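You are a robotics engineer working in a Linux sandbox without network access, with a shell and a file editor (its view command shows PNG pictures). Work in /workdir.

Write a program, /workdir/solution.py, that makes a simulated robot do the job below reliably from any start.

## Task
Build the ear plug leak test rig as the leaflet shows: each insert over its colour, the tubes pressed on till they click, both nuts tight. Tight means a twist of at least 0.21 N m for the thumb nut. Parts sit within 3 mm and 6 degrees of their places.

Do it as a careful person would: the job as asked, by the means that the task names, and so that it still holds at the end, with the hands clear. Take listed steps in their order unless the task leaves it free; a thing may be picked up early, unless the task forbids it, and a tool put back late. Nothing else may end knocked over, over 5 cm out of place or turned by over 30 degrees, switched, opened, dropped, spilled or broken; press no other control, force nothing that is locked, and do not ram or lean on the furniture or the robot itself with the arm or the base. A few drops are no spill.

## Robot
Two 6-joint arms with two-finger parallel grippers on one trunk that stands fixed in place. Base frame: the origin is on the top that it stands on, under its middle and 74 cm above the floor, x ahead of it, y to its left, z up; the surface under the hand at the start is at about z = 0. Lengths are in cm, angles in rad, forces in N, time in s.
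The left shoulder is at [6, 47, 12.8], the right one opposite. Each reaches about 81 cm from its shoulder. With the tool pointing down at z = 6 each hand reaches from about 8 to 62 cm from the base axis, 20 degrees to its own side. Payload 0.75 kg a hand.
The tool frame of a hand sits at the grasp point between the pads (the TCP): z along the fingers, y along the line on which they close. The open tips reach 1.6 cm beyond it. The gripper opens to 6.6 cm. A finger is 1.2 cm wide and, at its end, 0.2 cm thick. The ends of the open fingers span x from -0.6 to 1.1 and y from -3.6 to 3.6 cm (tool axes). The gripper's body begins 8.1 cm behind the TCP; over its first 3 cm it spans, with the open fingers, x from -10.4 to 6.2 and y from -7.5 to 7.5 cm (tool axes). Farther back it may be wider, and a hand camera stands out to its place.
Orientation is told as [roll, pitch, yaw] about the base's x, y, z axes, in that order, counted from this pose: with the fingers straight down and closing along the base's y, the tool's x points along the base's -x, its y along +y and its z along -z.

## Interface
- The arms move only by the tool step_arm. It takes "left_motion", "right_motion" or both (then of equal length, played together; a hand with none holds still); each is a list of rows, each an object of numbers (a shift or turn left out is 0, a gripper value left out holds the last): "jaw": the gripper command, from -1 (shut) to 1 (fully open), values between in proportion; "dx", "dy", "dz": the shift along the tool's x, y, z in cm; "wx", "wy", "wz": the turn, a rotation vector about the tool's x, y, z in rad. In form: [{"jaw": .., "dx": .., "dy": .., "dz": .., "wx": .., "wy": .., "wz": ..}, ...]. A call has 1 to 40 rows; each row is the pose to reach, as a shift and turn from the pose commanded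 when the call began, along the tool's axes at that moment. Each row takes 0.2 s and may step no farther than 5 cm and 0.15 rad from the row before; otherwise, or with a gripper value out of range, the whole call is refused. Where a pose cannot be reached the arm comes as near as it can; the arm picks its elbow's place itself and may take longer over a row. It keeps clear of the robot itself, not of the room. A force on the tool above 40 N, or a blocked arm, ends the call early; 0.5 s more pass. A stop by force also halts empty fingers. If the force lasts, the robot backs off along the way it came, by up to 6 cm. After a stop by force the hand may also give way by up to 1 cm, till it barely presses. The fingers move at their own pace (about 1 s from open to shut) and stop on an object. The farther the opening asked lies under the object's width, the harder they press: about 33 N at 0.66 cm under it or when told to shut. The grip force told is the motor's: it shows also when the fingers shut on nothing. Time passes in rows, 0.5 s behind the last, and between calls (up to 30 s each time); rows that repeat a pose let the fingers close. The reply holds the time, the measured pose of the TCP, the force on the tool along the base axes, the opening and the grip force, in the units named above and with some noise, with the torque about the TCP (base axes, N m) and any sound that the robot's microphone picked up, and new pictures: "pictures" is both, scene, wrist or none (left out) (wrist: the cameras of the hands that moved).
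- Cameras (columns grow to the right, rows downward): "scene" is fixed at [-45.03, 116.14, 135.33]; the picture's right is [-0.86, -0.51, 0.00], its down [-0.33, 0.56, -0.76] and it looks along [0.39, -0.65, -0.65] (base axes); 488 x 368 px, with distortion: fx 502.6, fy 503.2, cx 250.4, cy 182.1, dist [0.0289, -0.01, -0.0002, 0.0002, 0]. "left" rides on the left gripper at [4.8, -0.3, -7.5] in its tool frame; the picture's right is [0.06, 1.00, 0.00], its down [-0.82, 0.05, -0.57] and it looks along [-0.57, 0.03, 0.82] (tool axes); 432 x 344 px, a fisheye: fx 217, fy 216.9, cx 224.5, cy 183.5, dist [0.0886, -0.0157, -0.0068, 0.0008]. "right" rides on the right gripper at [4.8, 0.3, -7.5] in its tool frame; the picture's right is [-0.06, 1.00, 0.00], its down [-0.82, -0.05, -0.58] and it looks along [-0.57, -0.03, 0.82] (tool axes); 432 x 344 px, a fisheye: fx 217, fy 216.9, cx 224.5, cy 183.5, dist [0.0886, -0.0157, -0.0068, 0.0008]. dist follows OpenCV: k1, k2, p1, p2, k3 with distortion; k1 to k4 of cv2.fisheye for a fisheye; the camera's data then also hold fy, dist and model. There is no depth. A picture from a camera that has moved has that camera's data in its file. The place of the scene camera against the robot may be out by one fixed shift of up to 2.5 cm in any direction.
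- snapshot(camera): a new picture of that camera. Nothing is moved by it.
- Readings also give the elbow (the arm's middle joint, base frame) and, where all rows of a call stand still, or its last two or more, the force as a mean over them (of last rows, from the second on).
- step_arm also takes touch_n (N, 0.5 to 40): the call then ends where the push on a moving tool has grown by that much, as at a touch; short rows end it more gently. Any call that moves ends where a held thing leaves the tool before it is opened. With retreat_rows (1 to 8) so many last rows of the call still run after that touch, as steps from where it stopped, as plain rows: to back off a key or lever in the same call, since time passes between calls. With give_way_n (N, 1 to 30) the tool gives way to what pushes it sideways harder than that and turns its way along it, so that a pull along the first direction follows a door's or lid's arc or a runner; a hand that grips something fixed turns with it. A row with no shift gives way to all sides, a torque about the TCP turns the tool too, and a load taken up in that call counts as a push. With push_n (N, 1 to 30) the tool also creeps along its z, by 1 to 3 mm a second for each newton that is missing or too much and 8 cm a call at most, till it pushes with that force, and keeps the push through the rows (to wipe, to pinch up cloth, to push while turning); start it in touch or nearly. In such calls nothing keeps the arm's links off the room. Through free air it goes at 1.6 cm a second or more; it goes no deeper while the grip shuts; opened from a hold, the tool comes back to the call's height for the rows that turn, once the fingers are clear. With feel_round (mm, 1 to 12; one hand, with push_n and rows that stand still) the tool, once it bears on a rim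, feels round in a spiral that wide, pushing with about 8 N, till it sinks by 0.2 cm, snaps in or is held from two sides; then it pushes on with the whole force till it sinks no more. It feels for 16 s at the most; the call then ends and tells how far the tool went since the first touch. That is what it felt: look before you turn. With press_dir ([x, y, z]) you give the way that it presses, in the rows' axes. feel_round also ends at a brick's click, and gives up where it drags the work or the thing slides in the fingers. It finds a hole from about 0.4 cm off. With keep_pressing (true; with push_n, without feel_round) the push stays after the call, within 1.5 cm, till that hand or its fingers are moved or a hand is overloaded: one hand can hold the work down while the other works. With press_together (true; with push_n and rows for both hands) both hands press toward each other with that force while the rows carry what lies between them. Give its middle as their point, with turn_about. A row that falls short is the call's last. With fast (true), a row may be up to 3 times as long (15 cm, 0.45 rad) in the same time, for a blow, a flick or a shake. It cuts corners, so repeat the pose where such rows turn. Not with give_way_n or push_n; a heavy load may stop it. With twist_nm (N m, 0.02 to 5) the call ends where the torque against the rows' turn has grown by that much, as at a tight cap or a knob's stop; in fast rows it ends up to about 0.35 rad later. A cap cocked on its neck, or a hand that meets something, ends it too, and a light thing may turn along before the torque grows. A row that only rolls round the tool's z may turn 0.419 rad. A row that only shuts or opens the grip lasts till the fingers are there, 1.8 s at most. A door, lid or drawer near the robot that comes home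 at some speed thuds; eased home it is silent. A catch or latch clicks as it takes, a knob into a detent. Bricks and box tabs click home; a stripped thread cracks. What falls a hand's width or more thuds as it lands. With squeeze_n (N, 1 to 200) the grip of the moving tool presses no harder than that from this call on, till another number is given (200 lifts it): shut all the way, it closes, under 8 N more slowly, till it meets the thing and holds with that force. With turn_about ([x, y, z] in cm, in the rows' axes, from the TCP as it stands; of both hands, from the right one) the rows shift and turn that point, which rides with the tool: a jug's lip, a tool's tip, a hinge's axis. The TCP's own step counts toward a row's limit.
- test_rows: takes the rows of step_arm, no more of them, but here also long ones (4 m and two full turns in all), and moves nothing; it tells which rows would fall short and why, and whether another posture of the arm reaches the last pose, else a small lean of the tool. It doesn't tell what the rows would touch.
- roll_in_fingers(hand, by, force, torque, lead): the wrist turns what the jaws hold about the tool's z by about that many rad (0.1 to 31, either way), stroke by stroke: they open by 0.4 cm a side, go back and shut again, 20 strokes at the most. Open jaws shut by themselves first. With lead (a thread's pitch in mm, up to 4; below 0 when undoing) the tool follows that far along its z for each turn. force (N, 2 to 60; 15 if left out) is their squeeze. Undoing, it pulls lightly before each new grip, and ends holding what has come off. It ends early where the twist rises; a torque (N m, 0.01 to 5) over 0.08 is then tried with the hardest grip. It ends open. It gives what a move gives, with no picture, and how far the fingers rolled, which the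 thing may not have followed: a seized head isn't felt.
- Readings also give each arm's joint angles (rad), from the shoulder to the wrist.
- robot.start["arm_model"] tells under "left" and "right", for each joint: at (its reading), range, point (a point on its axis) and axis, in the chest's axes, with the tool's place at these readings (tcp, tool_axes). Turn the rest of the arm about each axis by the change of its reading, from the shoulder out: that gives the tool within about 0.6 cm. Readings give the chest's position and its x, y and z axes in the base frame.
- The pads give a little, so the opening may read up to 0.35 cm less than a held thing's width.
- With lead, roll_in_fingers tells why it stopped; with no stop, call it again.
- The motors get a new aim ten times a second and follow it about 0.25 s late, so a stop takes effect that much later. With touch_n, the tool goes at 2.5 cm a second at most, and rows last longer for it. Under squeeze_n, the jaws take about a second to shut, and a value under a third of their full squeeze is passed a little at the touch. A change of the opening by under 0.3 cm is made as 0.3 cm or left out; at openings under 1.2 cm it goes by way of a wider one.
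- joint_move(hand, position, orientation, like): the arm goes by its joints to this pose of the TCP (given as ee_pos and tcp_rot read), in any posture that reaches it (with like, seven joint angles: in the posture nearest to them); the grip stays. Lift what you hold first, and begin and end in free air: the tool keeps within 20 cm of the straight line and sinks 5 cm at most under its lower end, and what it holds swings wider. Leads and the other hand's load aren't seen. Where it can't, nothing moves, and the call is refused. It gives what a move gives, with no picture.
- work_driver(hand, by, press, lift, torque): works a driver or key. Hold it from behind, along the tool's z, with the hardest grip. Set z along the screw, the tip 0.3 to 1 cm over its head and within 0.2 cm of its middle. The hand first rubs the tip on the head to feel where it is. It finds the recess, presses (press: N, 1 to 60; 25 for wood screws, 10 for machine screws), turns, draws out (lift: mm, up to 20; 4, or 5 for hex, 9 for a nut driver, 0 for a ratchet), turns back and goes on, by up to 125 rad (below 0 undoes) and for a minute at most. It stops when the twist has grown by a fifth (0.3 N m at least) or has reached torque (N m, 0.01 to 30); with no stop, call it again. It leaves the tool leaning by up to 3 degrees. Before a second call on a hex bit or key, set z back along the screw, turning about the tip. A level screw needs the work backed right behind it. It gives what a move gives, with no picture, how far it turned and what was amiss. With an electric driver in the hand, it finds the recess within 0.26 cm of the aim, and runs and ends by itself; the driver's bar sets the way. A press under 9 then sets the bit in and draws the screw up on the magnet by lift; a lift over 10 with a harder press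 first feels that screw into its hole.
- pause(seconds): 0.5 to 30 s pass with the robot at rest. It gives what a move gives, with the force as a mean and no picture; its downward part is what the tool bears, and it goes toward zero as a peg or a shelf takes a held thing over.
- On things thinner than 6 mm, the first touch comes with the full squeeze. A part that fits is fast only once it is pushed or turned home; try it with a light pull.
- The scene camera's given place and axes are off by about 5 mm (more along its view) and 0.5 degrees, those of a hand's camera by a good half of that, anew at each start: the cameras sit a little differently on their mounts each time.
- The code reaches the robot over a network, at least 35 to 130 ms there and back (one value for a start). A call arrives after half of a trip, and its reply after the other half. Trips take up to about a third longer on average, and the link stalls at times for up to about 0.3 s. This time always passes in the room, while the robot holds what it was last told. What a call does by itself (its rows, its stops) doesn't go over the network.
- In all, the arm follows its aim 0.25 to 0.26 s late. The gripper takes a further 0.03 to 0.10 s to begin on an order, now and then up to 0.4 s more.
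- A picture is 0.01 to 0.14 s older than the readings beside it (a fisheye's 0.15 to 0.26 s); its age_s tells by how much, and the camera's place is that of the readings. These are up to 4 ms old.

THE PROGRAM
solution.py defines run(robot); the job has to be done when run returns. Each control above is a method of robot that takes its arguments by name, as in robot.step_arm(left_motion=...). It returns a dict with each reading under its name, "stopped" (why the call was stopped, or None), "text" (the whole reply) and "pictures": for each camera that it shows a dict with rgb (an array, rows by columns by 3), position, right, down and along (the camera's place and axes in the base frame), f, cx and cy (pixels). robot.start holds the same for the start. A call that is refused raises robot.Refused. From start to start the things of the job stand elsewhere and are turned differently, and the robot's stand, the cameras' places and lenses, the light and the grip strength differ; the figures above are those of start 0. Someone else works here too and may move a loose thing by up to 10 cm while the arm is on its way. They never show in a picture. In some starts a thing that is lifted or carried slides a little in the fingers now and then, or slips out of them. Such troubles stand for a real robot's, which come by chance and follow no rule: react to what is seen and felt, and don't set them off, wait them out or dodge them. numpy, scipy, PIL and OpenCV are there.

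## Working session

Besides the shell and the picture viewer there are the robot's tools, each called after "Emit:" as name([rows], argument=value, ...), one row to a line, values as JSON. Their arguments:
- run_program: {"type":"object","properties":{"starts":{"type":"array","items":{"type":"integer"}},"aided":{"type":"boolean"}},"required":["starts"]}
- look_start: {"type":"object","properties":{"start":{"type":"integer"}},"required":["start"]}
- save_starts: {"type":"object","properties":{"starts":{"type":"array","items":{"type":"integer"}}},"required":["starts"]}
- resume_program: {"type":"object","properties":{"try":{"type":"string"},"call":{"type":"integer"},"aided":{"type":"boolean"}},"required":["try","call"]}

Start 0 reads:
time: 0.0
left_ee_pos: [39.58, 47.09, 20.5]
left_tcp_rot: [0.002, 0.007, -0.002]
left_force: [0.3, 0.8, 0.2]
left_torque: [-0.01, -0.03, 0.0]
left_gripper_width: 6.6
left_grasp_force: 0.1
left_joint angles: [-0.002, -0.07, 0.0, 1.73, -0.002, 1.489, -0.003]
left_elbow: [9.9, 46.99, 43.11]
right_ee_pos: [39.52, -47.1, 20.45]
right_tcp_rot: [-0.002, 0.01, 0.001]
right_force: [-0.9, 0.4, 0.2]
right_torque: [-0.02, 0.0, -0.02]
right_gripper_width: 6.6
right_grasp_force: 0.1
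right_joint angles: [-0.002, -0.07, 0.0, 1.731, -0.002, 1.491, -0.003]
right_elbow: [9.91, -47.0, 43.12]
chest position: [0.01, 0.01, 12.8]
chest axes: [[1.0, 0.0, 0.0], [0.0, 1.0, 0.0], [0.0, 0.0, 1.0]]
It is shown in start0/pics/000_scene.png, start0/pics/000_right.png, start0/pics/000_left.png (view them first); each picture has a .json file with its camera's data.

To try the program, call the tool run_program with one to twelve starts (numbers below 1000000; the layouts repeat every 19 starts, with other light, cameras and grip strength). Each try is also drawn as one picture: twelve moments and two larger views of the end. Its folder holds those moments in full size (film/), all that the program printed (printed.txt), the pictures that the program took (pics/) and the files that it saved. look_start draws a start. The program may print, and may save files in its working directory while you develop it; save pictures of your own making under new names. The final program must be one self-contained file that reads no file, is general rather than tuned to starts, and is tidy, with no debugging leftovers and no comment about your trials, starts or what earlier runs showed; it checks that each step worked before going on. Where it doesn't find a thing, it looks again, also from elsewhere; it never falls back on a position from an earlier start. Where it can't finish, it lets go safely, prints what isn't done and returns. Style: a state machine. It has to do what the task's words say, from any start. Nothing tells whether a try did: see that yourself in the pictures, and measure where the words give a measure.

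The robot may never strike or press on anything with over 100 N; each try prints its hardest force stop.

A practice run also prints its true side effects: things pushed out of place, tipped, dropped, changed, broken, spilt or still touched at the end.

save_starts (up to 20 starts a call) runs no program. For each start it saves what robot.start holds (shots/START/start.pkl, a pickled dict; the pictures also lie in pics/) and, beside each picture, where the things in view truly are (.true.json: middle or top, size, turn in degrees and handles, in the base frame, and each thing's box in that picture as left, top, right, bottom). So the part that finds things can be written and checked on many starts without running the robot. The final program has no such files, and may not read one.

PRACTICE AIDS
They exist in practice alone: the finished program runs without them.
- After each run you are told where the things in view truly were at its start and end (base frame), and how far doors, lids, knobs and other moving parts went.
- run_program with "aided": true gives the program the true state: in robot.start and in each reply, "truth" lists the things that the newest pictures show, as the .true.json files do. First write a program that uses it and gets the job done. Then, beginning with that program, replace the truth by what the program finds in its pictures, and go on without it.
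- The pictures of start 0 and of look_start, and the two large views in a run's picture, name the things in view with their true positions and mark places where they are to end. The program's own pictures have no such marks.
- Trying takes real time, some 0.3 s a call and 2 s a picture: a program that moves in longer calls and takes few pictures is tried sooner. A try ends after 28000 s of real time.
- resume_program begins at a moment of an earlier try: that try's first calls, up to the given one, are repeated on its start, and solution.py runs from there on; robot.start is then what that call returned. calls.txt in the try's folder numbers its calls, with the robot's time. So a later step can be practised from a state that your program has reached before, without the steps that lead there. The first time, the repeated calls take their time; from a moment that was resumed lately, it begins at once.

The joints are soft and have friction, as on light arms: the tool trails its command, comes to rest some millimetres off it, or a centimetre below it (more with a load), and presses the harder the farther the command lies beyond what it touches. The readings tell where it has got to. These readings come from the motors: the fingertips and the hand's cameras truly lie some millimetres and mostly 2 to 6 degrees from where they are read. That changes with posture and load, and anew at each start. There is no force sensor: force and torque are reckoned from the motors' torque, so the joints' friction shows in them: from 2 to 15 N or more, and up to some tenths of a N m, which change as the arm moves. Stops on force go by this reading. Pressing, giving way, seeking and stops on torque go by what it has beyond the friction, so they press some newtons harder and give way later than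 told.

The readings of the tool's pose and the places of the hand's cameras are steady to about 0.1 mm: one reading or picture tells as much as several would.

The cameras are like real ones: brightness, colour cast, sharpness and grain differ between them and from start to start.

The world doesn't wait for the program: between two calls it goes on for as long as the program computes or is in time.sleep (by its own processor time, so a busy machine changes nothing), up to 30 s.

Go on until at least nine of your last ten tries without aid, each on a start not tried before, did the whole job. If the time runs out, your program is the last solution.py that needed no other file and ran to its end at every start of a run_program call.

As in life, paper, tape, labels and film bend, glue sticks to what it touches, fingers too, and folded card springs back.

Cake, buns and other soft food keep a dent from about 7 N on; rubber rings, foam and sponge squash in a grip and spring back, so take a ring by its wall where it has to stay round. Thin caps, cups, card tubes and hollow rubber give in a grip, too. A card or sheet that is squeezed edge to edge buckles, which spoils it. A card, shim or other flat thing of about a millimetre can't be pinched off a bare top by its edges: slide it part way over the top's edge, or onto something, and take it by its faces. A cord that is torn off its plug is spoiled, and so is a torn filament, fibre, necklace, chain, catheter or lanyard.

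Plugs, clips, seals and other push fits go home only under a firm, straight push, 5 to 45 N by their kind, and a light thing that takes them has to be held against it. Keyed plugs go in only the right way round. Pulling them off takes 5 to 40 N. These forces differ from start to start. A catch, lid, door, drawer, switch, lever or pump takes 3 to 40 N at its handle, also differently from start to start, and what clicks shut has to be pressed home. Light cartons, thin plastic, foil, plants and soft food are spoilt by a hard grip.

```bash
cd /workdir; ls -laR . | head -60; for f in start0/pics/*.json; do echo $f; cat $f; echo; done; nproc; free -g; python3 -V; pip list 2>/dev/null
```

```text
.:
total 16
drwxr-xr-x  4 agent agent 4096 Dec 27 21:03 .
drwxr-xr-x 22 root  root  4096 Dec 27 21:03 ..
drwxr-xr-x  2 agent agent 4096 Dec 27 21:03 pics
drwxr-xr-x  3 agent agent 4096 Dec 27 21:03 start0

./pics:
total 8
drwxr-xr-x 2 agent agent 4096 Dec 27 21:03 .
drwxr-xr-x 4 agent agent 4096 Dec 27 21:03 ..

./start0:
total 12
drwxr-xr-x 3 agent agent 4096 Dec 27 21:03 .
drwxr-xr-x 4 agent agent 4096 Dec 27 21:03 ..
drwxr-xr-x 2 agent agent 4096 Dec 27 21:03 pics

./start0/pics:
total 628
drwxr-xr-x 2 agent agent   4096 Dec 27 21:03 .
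drwxr-xr-x 3 agent agent   4096 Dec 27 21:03 ..
-rw-r--r-- 1 agent agent    270 Jan  1  1970 000_left.json
-rw-r--r-- 1 agent agent 174350 Jan  1  1970 000_left.png
-rw-r--r-- 1 agent agent    274 Jan  1  1970 000_right.json
-rw-r--r-- 1 agent agent 198747 Jan  1  1970 000_right.png
-rw-r--r-- 1 agent agent    272 Jan  1  1970 000_scene.json
-rw-r--r-- 1 agent agent 244655 Jan  1  1970 000_scene.png
start0/pics/000_left.json
{"position": [34.86, 46.81, 28.06], "right": [-0.0589, 0.9983, 0.0038], "down": [0.8204, 0.0462, 0.57], "along": [0.5689, 0.0367, -0.8217], "f": 217.0, "cx": 224.5, "cy": 183.5, "fy": 216.9, "dist": [0.0886, -0.0157, -0.0068, 0.0008], "model": "fisheye", "age_s": 0.201}
start0/pics/000_right.json
{"position": [34.87, -46.8, 28.01], "right": [0.0582, 0.9983, -0.0001], "down": [0.8218, -0.0478, 0.5678], "along": [0.5668, -0.0331, -0.8232], "f": 217.0, "cx": 224.5, "cy": 183.5, "fy": 216.9, "dist": [0.0886, -0.0157, -0.0068, 0.0008], "model": "fisheye", "age_s": 0.225}
start0/pics/000_scene.json
{"position": [-45.03, 116.14, 135.33], "right": [-0.8617, -0.5074, 0.0], "down": [-0.3298, 0.56, -0.76], "along": [0.3856, -0.6549, -0.6499], "f": 502.6, "cx": 250.4, "cy": 182.1, "fy": 503.2, "dist": [0.0289, -0.01, -0.0002, 0.0002, 0], "model": "radial", "age_s": 0.069}
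2
               total        used        free      shared  buff/cache   available
Mem:               3           0           3           0           0           3
Swap:              0           0           0
Python 3.13.15
```

View /workdir/start0/pics/000_scene.png

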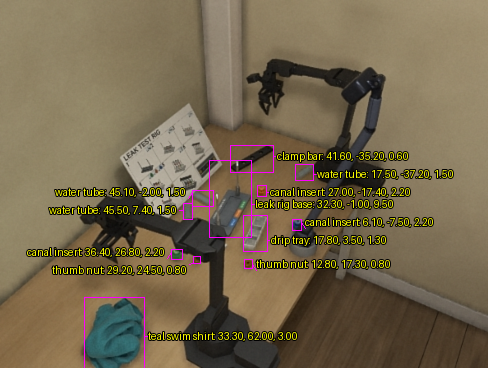

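View /workdir/start0/pics/000_right.png

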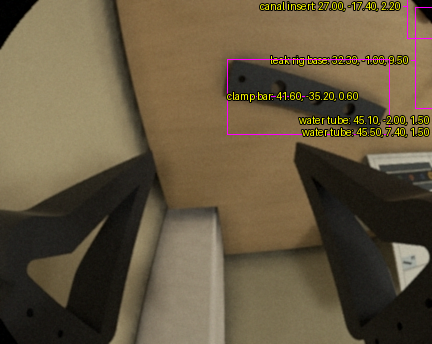

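View /workdir/start0/pics/000_left.png

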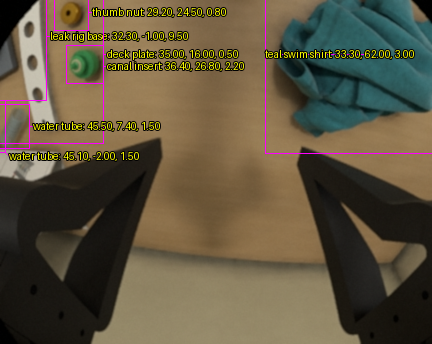

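Emit:
save_starts(starts=[0,1,2,3,4,5,6,7,8,9,10,11,12,13,14,15,16,17,18])

```text
shots/0: start.pkl, pics/000_scene.true.json, pics/000_right.true.json, pics/000_left.true.json
shots/1: start.pkl, pics/000_scene.true.json, pics/000_right.true.json, pics/000_left.true.json
shots/2: start.pkl, pics/000_scene.true.json, pics/000_right.true.json, pics/000_left.true.json
shots/3: start.pkl, pics/000_scene.true.json, pics/000_right.true.json, pics/000_left.true.json
shots/4: start.pkl, pics/000_scene.true.json, pics/000_right.true.json, pics/000_left.true.json
shots/5: start.pkl, pics/000_scene.true.json, pics/000_right.true.json, pics/000_left.true.json
shots/6: start.pkl, pics/000_scene.true.json, pics/000_right.true.json, pics/000_left.true.json
shots/7: start.pkl, pics/000_scene.true.json, pics/000_right.true.json, pics/000_left.true.json
shots/8: start.pkl, pics/000_scene.true.json, pics/000_right.true.json, pics/000_left.true.json
shots/9: start.pkl, pics/000_scene.true.json, pics/000_right.true.json, pics/000_left.true.json
shots/10: start.pkl, pics/000_scene.true.json, pics/000_right.true.json, pics/000_left.true.json
shots/11: start.pkl, pics/000_scene.true.json, pics/000_right.true.json, pics/000_left.true.json
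shots/12: start.pkl, pics/000_scene.true.json, pics/000_right.true.json, pics/000_left.true.json
shots/13: start.pkl, pics/000_scene.true.json, pics/000_right.true.json, pics/000_left.true.json
shots/14: start.pkl, pics/000_scene.true.json, pics/000_right.true.json, pics/000_left.true.json
shots/15: start.pkl, pics/000_scene.true.json, pics/000_right.true.json, pics/000_left.true.json
shots/16: start.pkl, pics/000_scene.true.json, pics/000_right.true.json, pics/000_left.true.json
shots/17: start.pkl, pics/000_scene.true.json, pics/000_right.true.json, pics/000_left.true.json
shots/18: start.pkl, pics/000_scene.true.json, pics/000_right.true.json, pics/000_left.true.json
```

```bash
cd /workdir; python3 -c "
import numpy, scipy, cv2, PIL
print(numpy.__version__, scipy.__version__, cv2.__version__, PIL.__version__)
"; python3 -c "import matplotlib" ; python3 -c "import torch"; python3 -c "import sklearn"; which gcc g++ cc; ls -R shots | head -30
```

```text
2.3.5 1.16.1 4.12.0 12.3.0
shots:
0
1
10
11
12
13
14
15
16
17
18
2
3
4
5
6
7
8
9

shots/0:
pics
start.pkl

shots/0/pics:
000_left.json
000_left.png
000_left.true.json
000_right.jsonTraceback (most recent call last):
  File "<string>", line 1, in <module>
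    import matplotlib
ModuleNotFoundError: No module named 'matplotlib'
Traceback (most recent call last):
  File "<string>", line 1, in <module>
    import torch
ModuleNotFoundError: No module named 'torch'
Traceback (most recent call last):
  File "<string>", line 1, in <module>
    import sklearn
ModuleNotFoundError: No module named 'sklearn'
which: no gcc in (/usr/local/sbin:/usr/local/bin:/usr/sbin:/usr/bin:/sbin:/bin)
which: no g++ in (/usr/local/sbin:/usr/local/bin:/usr/sbin:/usr/bin:/sbin:/bin)
which: no cc in (/usr/local/sbin:/usr/local/bin:/usr/sbin:/usr/bin:/sbin:/bin)
```

```bash
cd /workdir; cat shots/0/pics/000_scene.true.json; echo; cat shots/0/pics/000_left.true.json; echo; python3 -c "
import pickle
d=pickle.load(open('shots/0/start.pkl','rb'))
for k,v in d.items():
    if k=='pictures':
        for c,p in v.items():
            print(c,{a:(b if a!='rgb' else b.shape) for a,b in p.items()})
    else: print(k,repr(v))
"
```

```text
{"time_s": 0.0, "things": [{"name": "leak rig base", "centre": [32.3, -1.0, 9.5], "size": [23.6, 10.0, 19.0], "yaw": -80.0, "tilt": 0, "foot_top_z": [0.0, 19.0], "box": [209, 160, 251, 237]}, {"name": "drip tray", "centre": [17.8, 3.5, 1.3], "size": [15.6, 4.4, 2.6], "yaw": -78.0, "tilt": 0, "foot_top_z": [0.0, 2.6], "box": [243, 215, 267, 251]}, {"name": "deck plate", "centre": [35.0, 16.0, 0.5], "size": [22.4, 5.0, 1.0], "yaw": 0.0, "tilt": 0, "foot_top_z": [0.0, 1.0]}, {"name": "canal insert", "centre": [6.1, -7.5, 2.2], "size": [3.8, 3.8, 4.4], "yaw": -169.0, "tilt": 0, "foot_top_z": [0.0, 4.4], "box": [292, 219, 301, 230]}, {"name": "canal insert", "centre": [27.0, -17.4, 2.2], "size": [3.8, 3.8, 4.4], "yaw": -14.0, "tilt": 0, "foot_top_z": [0.0, 4.4], "box": [257, 185, 266, 196]}, {"name": "canal insert", "centre": [36.4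, 26.8, 2.2], "size": [3.8, 3.8, 4.4], "yaw": -58.0, "tilt": 0, "foot_top_z": [0.0, 4.4], "box": [171, 249, 182, 259]}, {"name": "clamp bar", "centre": [41.6, -35.2, 0.6], "size": [22.4, 4.0, 1.2], "yaw": 74.0, "tilt": 0, "foot_top_z": [0.0, 1.2], "box": [230, 145, 273, 172]}, {"name": "water tube", "centre": [45.5, 7.4, 1.5], "size": [3.2, 3.0, 8.0], "yaw": 37.0, "tilt": 90, "foot_top_z": [0.0, 3.0], "box": [183, 203, 192, 219]}, {"name": "water tube", "centre": [45.1, -2.0, 1.5], "size": [3.2, 3.0, 8.0], "yaw": -97.0, "tilt": 90, "foot_top_z": [0.0, 3.0], "box": [192, 190, 213, 206]}, {"name": "water tube", "centre": [17.5, -37.2, 1.5], "size": [3.2, 3.0, 8.0], "yaw": 165.0, "tilt": 90, "foot_top_z": [0.0, 3.0], "box": [295, 164, 313, 180]}, {"name": "thumb nut", "centre": [29.2, 24.5, 0.8], "size": [3.0, 2.9, 1.5], "yaw": 117.0, "tilt": 0, "foot_top_z": [0.0, 1.5], "box": [193, 256, 200, 263]}, {"name": "thumb nut", "centre": [12.8, 17.3, 0.8], "size": [3.0, 2.9, 1.5], "yaw": -146.0, "tilt": 0, "foot_top_z": [0.0, 1.5], "box": [244, 259, 252, 268]}, {"name": "teal swim shirt", "centre": [33.3, 62.0, 3.0], "corners": [[24.0, 71.5, 1.5], [32.3, 51.4, 1.3], [44.6, 58.4, 0.6], [33.4, 72.0, 0.9]], "top_z": 8.8, "own_corners": [[25.6, 64.1, 0.2], [32.2, 59.1, 0.5], [32.1, 53.4, 0.1], [27.8, 70.9, 0.1]], "lies_open": 0.18, "neck": [43.2, 59.5, 0.9], "box": [84, 297, 144, 374]}]}
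{"time_s": 0.0, "things": [{"name": "leak rig base", "centre": [32.3, -1.0, 9.5], "size": [23.6, 10.0, 19.0], "yaw": -80.0, "tilt": 0, "foot_top_z": [0.0, 19.0], "box": [-32, -11, 46, 100]}, {"name": "drip tray", "centre": [17.8, 3.5, 1.3], "size": [15.6, 4.4, 2.6], "yaw": -78.0, "tilt": 0, "foot_top_z": [0.0, 2.6]}, {"name": "deck plate", "centre": [35.0, 16.0, 0.5], "size": [22.4, 5.0, 1.0], "yaw": 0.0, "tilt": 0, "foot_top_z": [0.0, 1.0], "box": [-24, -39, 103, 143]}, {"name": "canal insert", "centre": [6.1, -7.5, 2.2], "size": [3.8, 3.8, 4.4], "yaw": -169.0, "tilt": 0, "foot_top_z": [0.0, 4.4]}, {"name": "canal insert", "centre": [27.0, -17.4, 2.2], "size": [3.8, 3.8, 4.4], "yaw": -14.0, "tilt": 0, "foot_top_z": [0.0, 4.4]}, {"name": "canal insert", "centre": [36.4, 26.8, 2.2], "size": [3.8, 3.8, 4.4], "yaw": -58.0, "tilt": 0, "foot_top_z": [0.0, 4.4], "box": [66, 45, 103, 83]}, {"name": "clamp bar", "centre": [41.6, -35.2, 0.6], "size": [22.4, 4.0, 1.2], "yaw": 74.0, "tilt": 0, "foot_top_z": [0.0, 1.2]}, {"name": "water tube", "centre": [45.5, 7.4, 1.5], "size": [3.2, 3.0, 8.0], "yaw": 37.0, "tilt": 90, "foot_top_z": [0.0, 3.0], "box": [-1, 104, 29, 148]}, {"name": "water tube", "centre": [45.1, -2.0, 1.5], "size": [3.2, 3.0, 8.0], "yaw": -97.0, "tilt": 90, "foot_top_z": [0.0, 3.0], "box": [-29, 100, 5, 152]}, {"name": "water tube", "centre": [17.5, -37.2, 1.5], "size": [3.2, 3.0, 8.0], "yaw": 165.0, "tilt": 90, "foot_top_z": [0.0, 3.0]}, {"name": "thumb nut", "centre": [29.2, 24.5, 0.8], "size": [3.0, 2.9, 1.5], "yaw": 117.0, "tilt": 0, "foot_top_z": [0.0, 1.5], "box": [54, -4, 88, 30]}, {"name": "thumb nut", "centre": [12.8, 17.3, 0.8], "size": [3.0, 2.9, 1.5], "yaw": -146.0, "tilt": 0, "foot_top_z": [0.0, 1.5]}, {"name": "teal swim shirt", "centre": [33.3, 62.0,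 3.0], "corners": [[24.0, 71.5, 1.5], [32.3, 51.4, 1.3], [44.6, 58.4, 0.6], [33.4, 72.0, 0.9]], "top_z": 8.8, "own_corners": [[25.6, 64.1, 0.2], [32.2, 59.1, 0.5], [32.1, 53.4, 0.1], [27.8, 70.9, 0.1]], "lies_open": 0.18, "neck": [43.2, 59.5, 0.9], "box": [265, -45, 471, 153]}]}
stopped None
text 'time: 0.0\nleft_ee_pos: [39.58, 47.09, 20.5]\nleft_tcp_rot: [0.002, 0.007, -0.002]\nleft_force: [0.3, 0.8, 0.2]\nleft_torque: [-0.01, -0.03, 0.0]\nleft_gripper_width: 6.6\nleft_grasp_force: 0.1\nleft_joint angles: [-0.002, -0.07, 0.0, 1.73, -0.002, 1.489, -0.003]\nleft_elbow: [9.9, 46.99, 43.11]\nright_ee_pos: [39.52, -47.1, 20.45]\nright_tcp_rot: [-0.002, 0.01, 0.001]\nright_force: [-0.9, 0.4, 0.2]\nright_torque: [-0.02, 0.0, -0.02]\nright_gripper_width: 6.6\nright_grasp_force: 0.1\nright_joint angles: [-0.002, -0.07, 0.0, 1.731, -0.002, 1.491, -0.003]\nright_elbow: [9.91, -47.0, 43.12]\nchest position: [0.01, 0.01, 12.8]\nchest axes: [[1.0, 0.0, 0.0], [0.0, 1.0, 0.0], [0.0, 0.0, 1.0]]'
time 0.0
left_ee_pos [39.58, 47.09, 20.5]
left_tcp_rot [0.002, 0.007, -0.002]
left_force [0.3, 0.8, 0.2]
left_torque [-0.01, -0.03, 0.0]
left_gripper_width 6.6
left_grasp_force 0.1
left_joint angles [-0.002, -0.07, 0.0, 1.73, -0.002, 1.489, -0.003]
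left_elbow [9.9, 46.99, 43.11]
right_ee_pos [39.52, -47.1, 20.45]
right_tcp_rot [-0.002, 0.01, 0.001]
right_force [-0.9, 0.4, 0.2]
right_torque [-0.02, 0.0, -0.02]
right_gripper_width 6.6
right_grasp_force 0.1
right_joint angles [-0.002, -0.07, 0.0, 1.731, -0.002, 1.491, -0.003]
right_elbow [9.91, -47.0, 43.12]
chest position [0.01, 0.01, 12.8]
chest axes [[1.0, 0.0, 0.0], [0.0, 1.0, 0.0], [0.0, 0.0, 1.0]]
scene {'position': array([-45.03, 116.14, 135.33]), 'right': array([-0.8617, -0.5074,  0.    ]), 'down': array([-0.3298,  0.56  , -0.76  ]), 'along': array([ 0.3856, -0.6549, -0.6499]), 'f': 502.6, 'cx': 250.4, 'cy': 182.1, 'fy': 503.2, 'dist': array([ 0.0289, -0.01  , -0.0002,  0.0002,  0.    ]), 'model': 'radial', 'age_s': 0.069, 'rgb': (368, 488, 3)}
right {'position': array([ 34.87, -46.8 ,  28.01]), 'right': array([ 5.820e-02,  9.983e-01, -1.000e-04]), 'down': array([ 0.8218, -0.0478,  0.5678]), 'along': array([ 0.5668, -0.0331, -0.8232]), 'f': 217.0, 'cx': 224.5, 'cy': 183.5, 'fy': 216.9, 'dist': array([ 0.0886, -0.0157, -0.0068,  0.0008]), 'model': 'fisheye', 'age_s': 0.225, 'rgb': (344, 432, 3)}
left {'position': array([34.86, 46.81, 28.06]), 'right': array([-0.0589,  0.9983,  0.0038]), 'down': array([0.8204, 0.0462, 0.57  ]), 'along': array([ 0.5689,  0.0367, -0.8217]), 'f': 217.0, 'cx': 224.5, 'cy': 183.5, 'fy': 216.9, 'dist': array([ 0.0886, -0.0157, -0.0068,  0.0008]), 'model': 'fisheye', 'age_s': 0.201, 'rgb': (344, 432, 3)}
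arm_model {'left': {'at': [-0.00227, -0.06929, 0.0, 1.72945, -0.00105, 1.48946, -0.00419], 'range': [[-3.05433, 3.05433], [-1.81514, 1.22173], [0.0, 0.0], [0.03491, 3.10669], [-3.05433, 3.05433], [-1.8326, 2.19911], [-3.05433, 3.05433]], 'point': [[6.0, 47.0, -4.8], [6.0, 47.0, 0.0], [6.0, 47.0, 0.0], [9.86, 47.01, 30.34], [29.78, 47.05, 28.56], [39.75, 47.08, 27.67], [39.66, 47.09, 17.19]], 'axis': [[0.0, 0.0, -1.0], [-0.0023, 1.0, 0.0], [0.0, 0.0, 0.0], [-0.0023, 1.0, 0.0], [-0.996, -0.0022, 0.0892], [-0.0022, 1.0, 0.001], [0.008, -0.001, 1.0]], 'slides': [False, False, False, False, False, False, False], 'tcp': [39.59, 47.1, 7.69], 'tool_axes': [[-1.0, 0.0012, 0.0072], [0.0012, 1.0, 0.001], [-0.0072, 0.001, -1.0]]}, 'right': {'at': [-0.00157, -0.06929, 0.0, 1.73102, -0.00192, 1.49069, -0.00349], 'range': [[-3.05433, 3.05433], [-1.81514, 1.22173], [0.0, 0.0], [0.03491, 3.10669], [-3.05433, 3.05433], [-1.8326, 2.19911], [-3.05433, 3.05433]], 'point': [[6.0, -47.0, -4.8], [6.0, -47.0, 0.0], [6.0, -47.0, 0.0], [9.86, -47.01, 30.34], [29.78, -47.04, 28.53], [39.74, -47.05, 27.62], [39.63, -47.07, 17.15]], 'axis': [[0.0, 0.0, 1.0], [0.0015, 1.0, 0.0], [0.0, 0.0, 0.0], [0.0015, 1.0, 0.0], [0.9959, -0.0015, -0.0907], [0.0013, 1.0, -0.0019], [-0.0107, -0.0018, -0.9999]], 'slides': [False, False, False, False, False, False, False], 'tcp': [39.53, -47.09, 7.65], 'tool_axes': [[-1.0, -0.0013, 0.0099], [-0.0013, 1.0, -0.0018], [-0.0099, -0.0018, -0.9999]]}}
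```

```bash
cd /workdir; mkdir -p dev; python3 -c "
import pickle,cv2,numpy as np
ims=[]
for s in range(19):
    d=pickle.load(open(f'shots/{s}/start.pkl','rb'))
    im=d['pictures']['scene']['rgb'].copy()
    cv2.putText(im,str(s),(5,20),0,0.7,(255,255,0),2)
    ims.append(cv2.resize(im,(488,368)))
ims.append(np.zeros_like(ims[0]))
for k in range(2):
    sub=ims[k*9:k*9+9]
    rows=[np.hstack(sub[i*3:i*3+3]) for i in range(3)]
    cv2.imwrite(f'dev/scenes{k}.png',np.vstack(rows)[...,::-1])
d=pickle.load(open(f'shots/0/start.pkl','rb'))
im=d['pictures']['scene']['rgb']
cv2.imwrite('dev/s0.png',cv2.resize(im[90:290,100:340],None,fx=5,fy=5,interpolation=cv2.INTER_CUBIC)[...,::-1])
"
```

```text
(no output)
```

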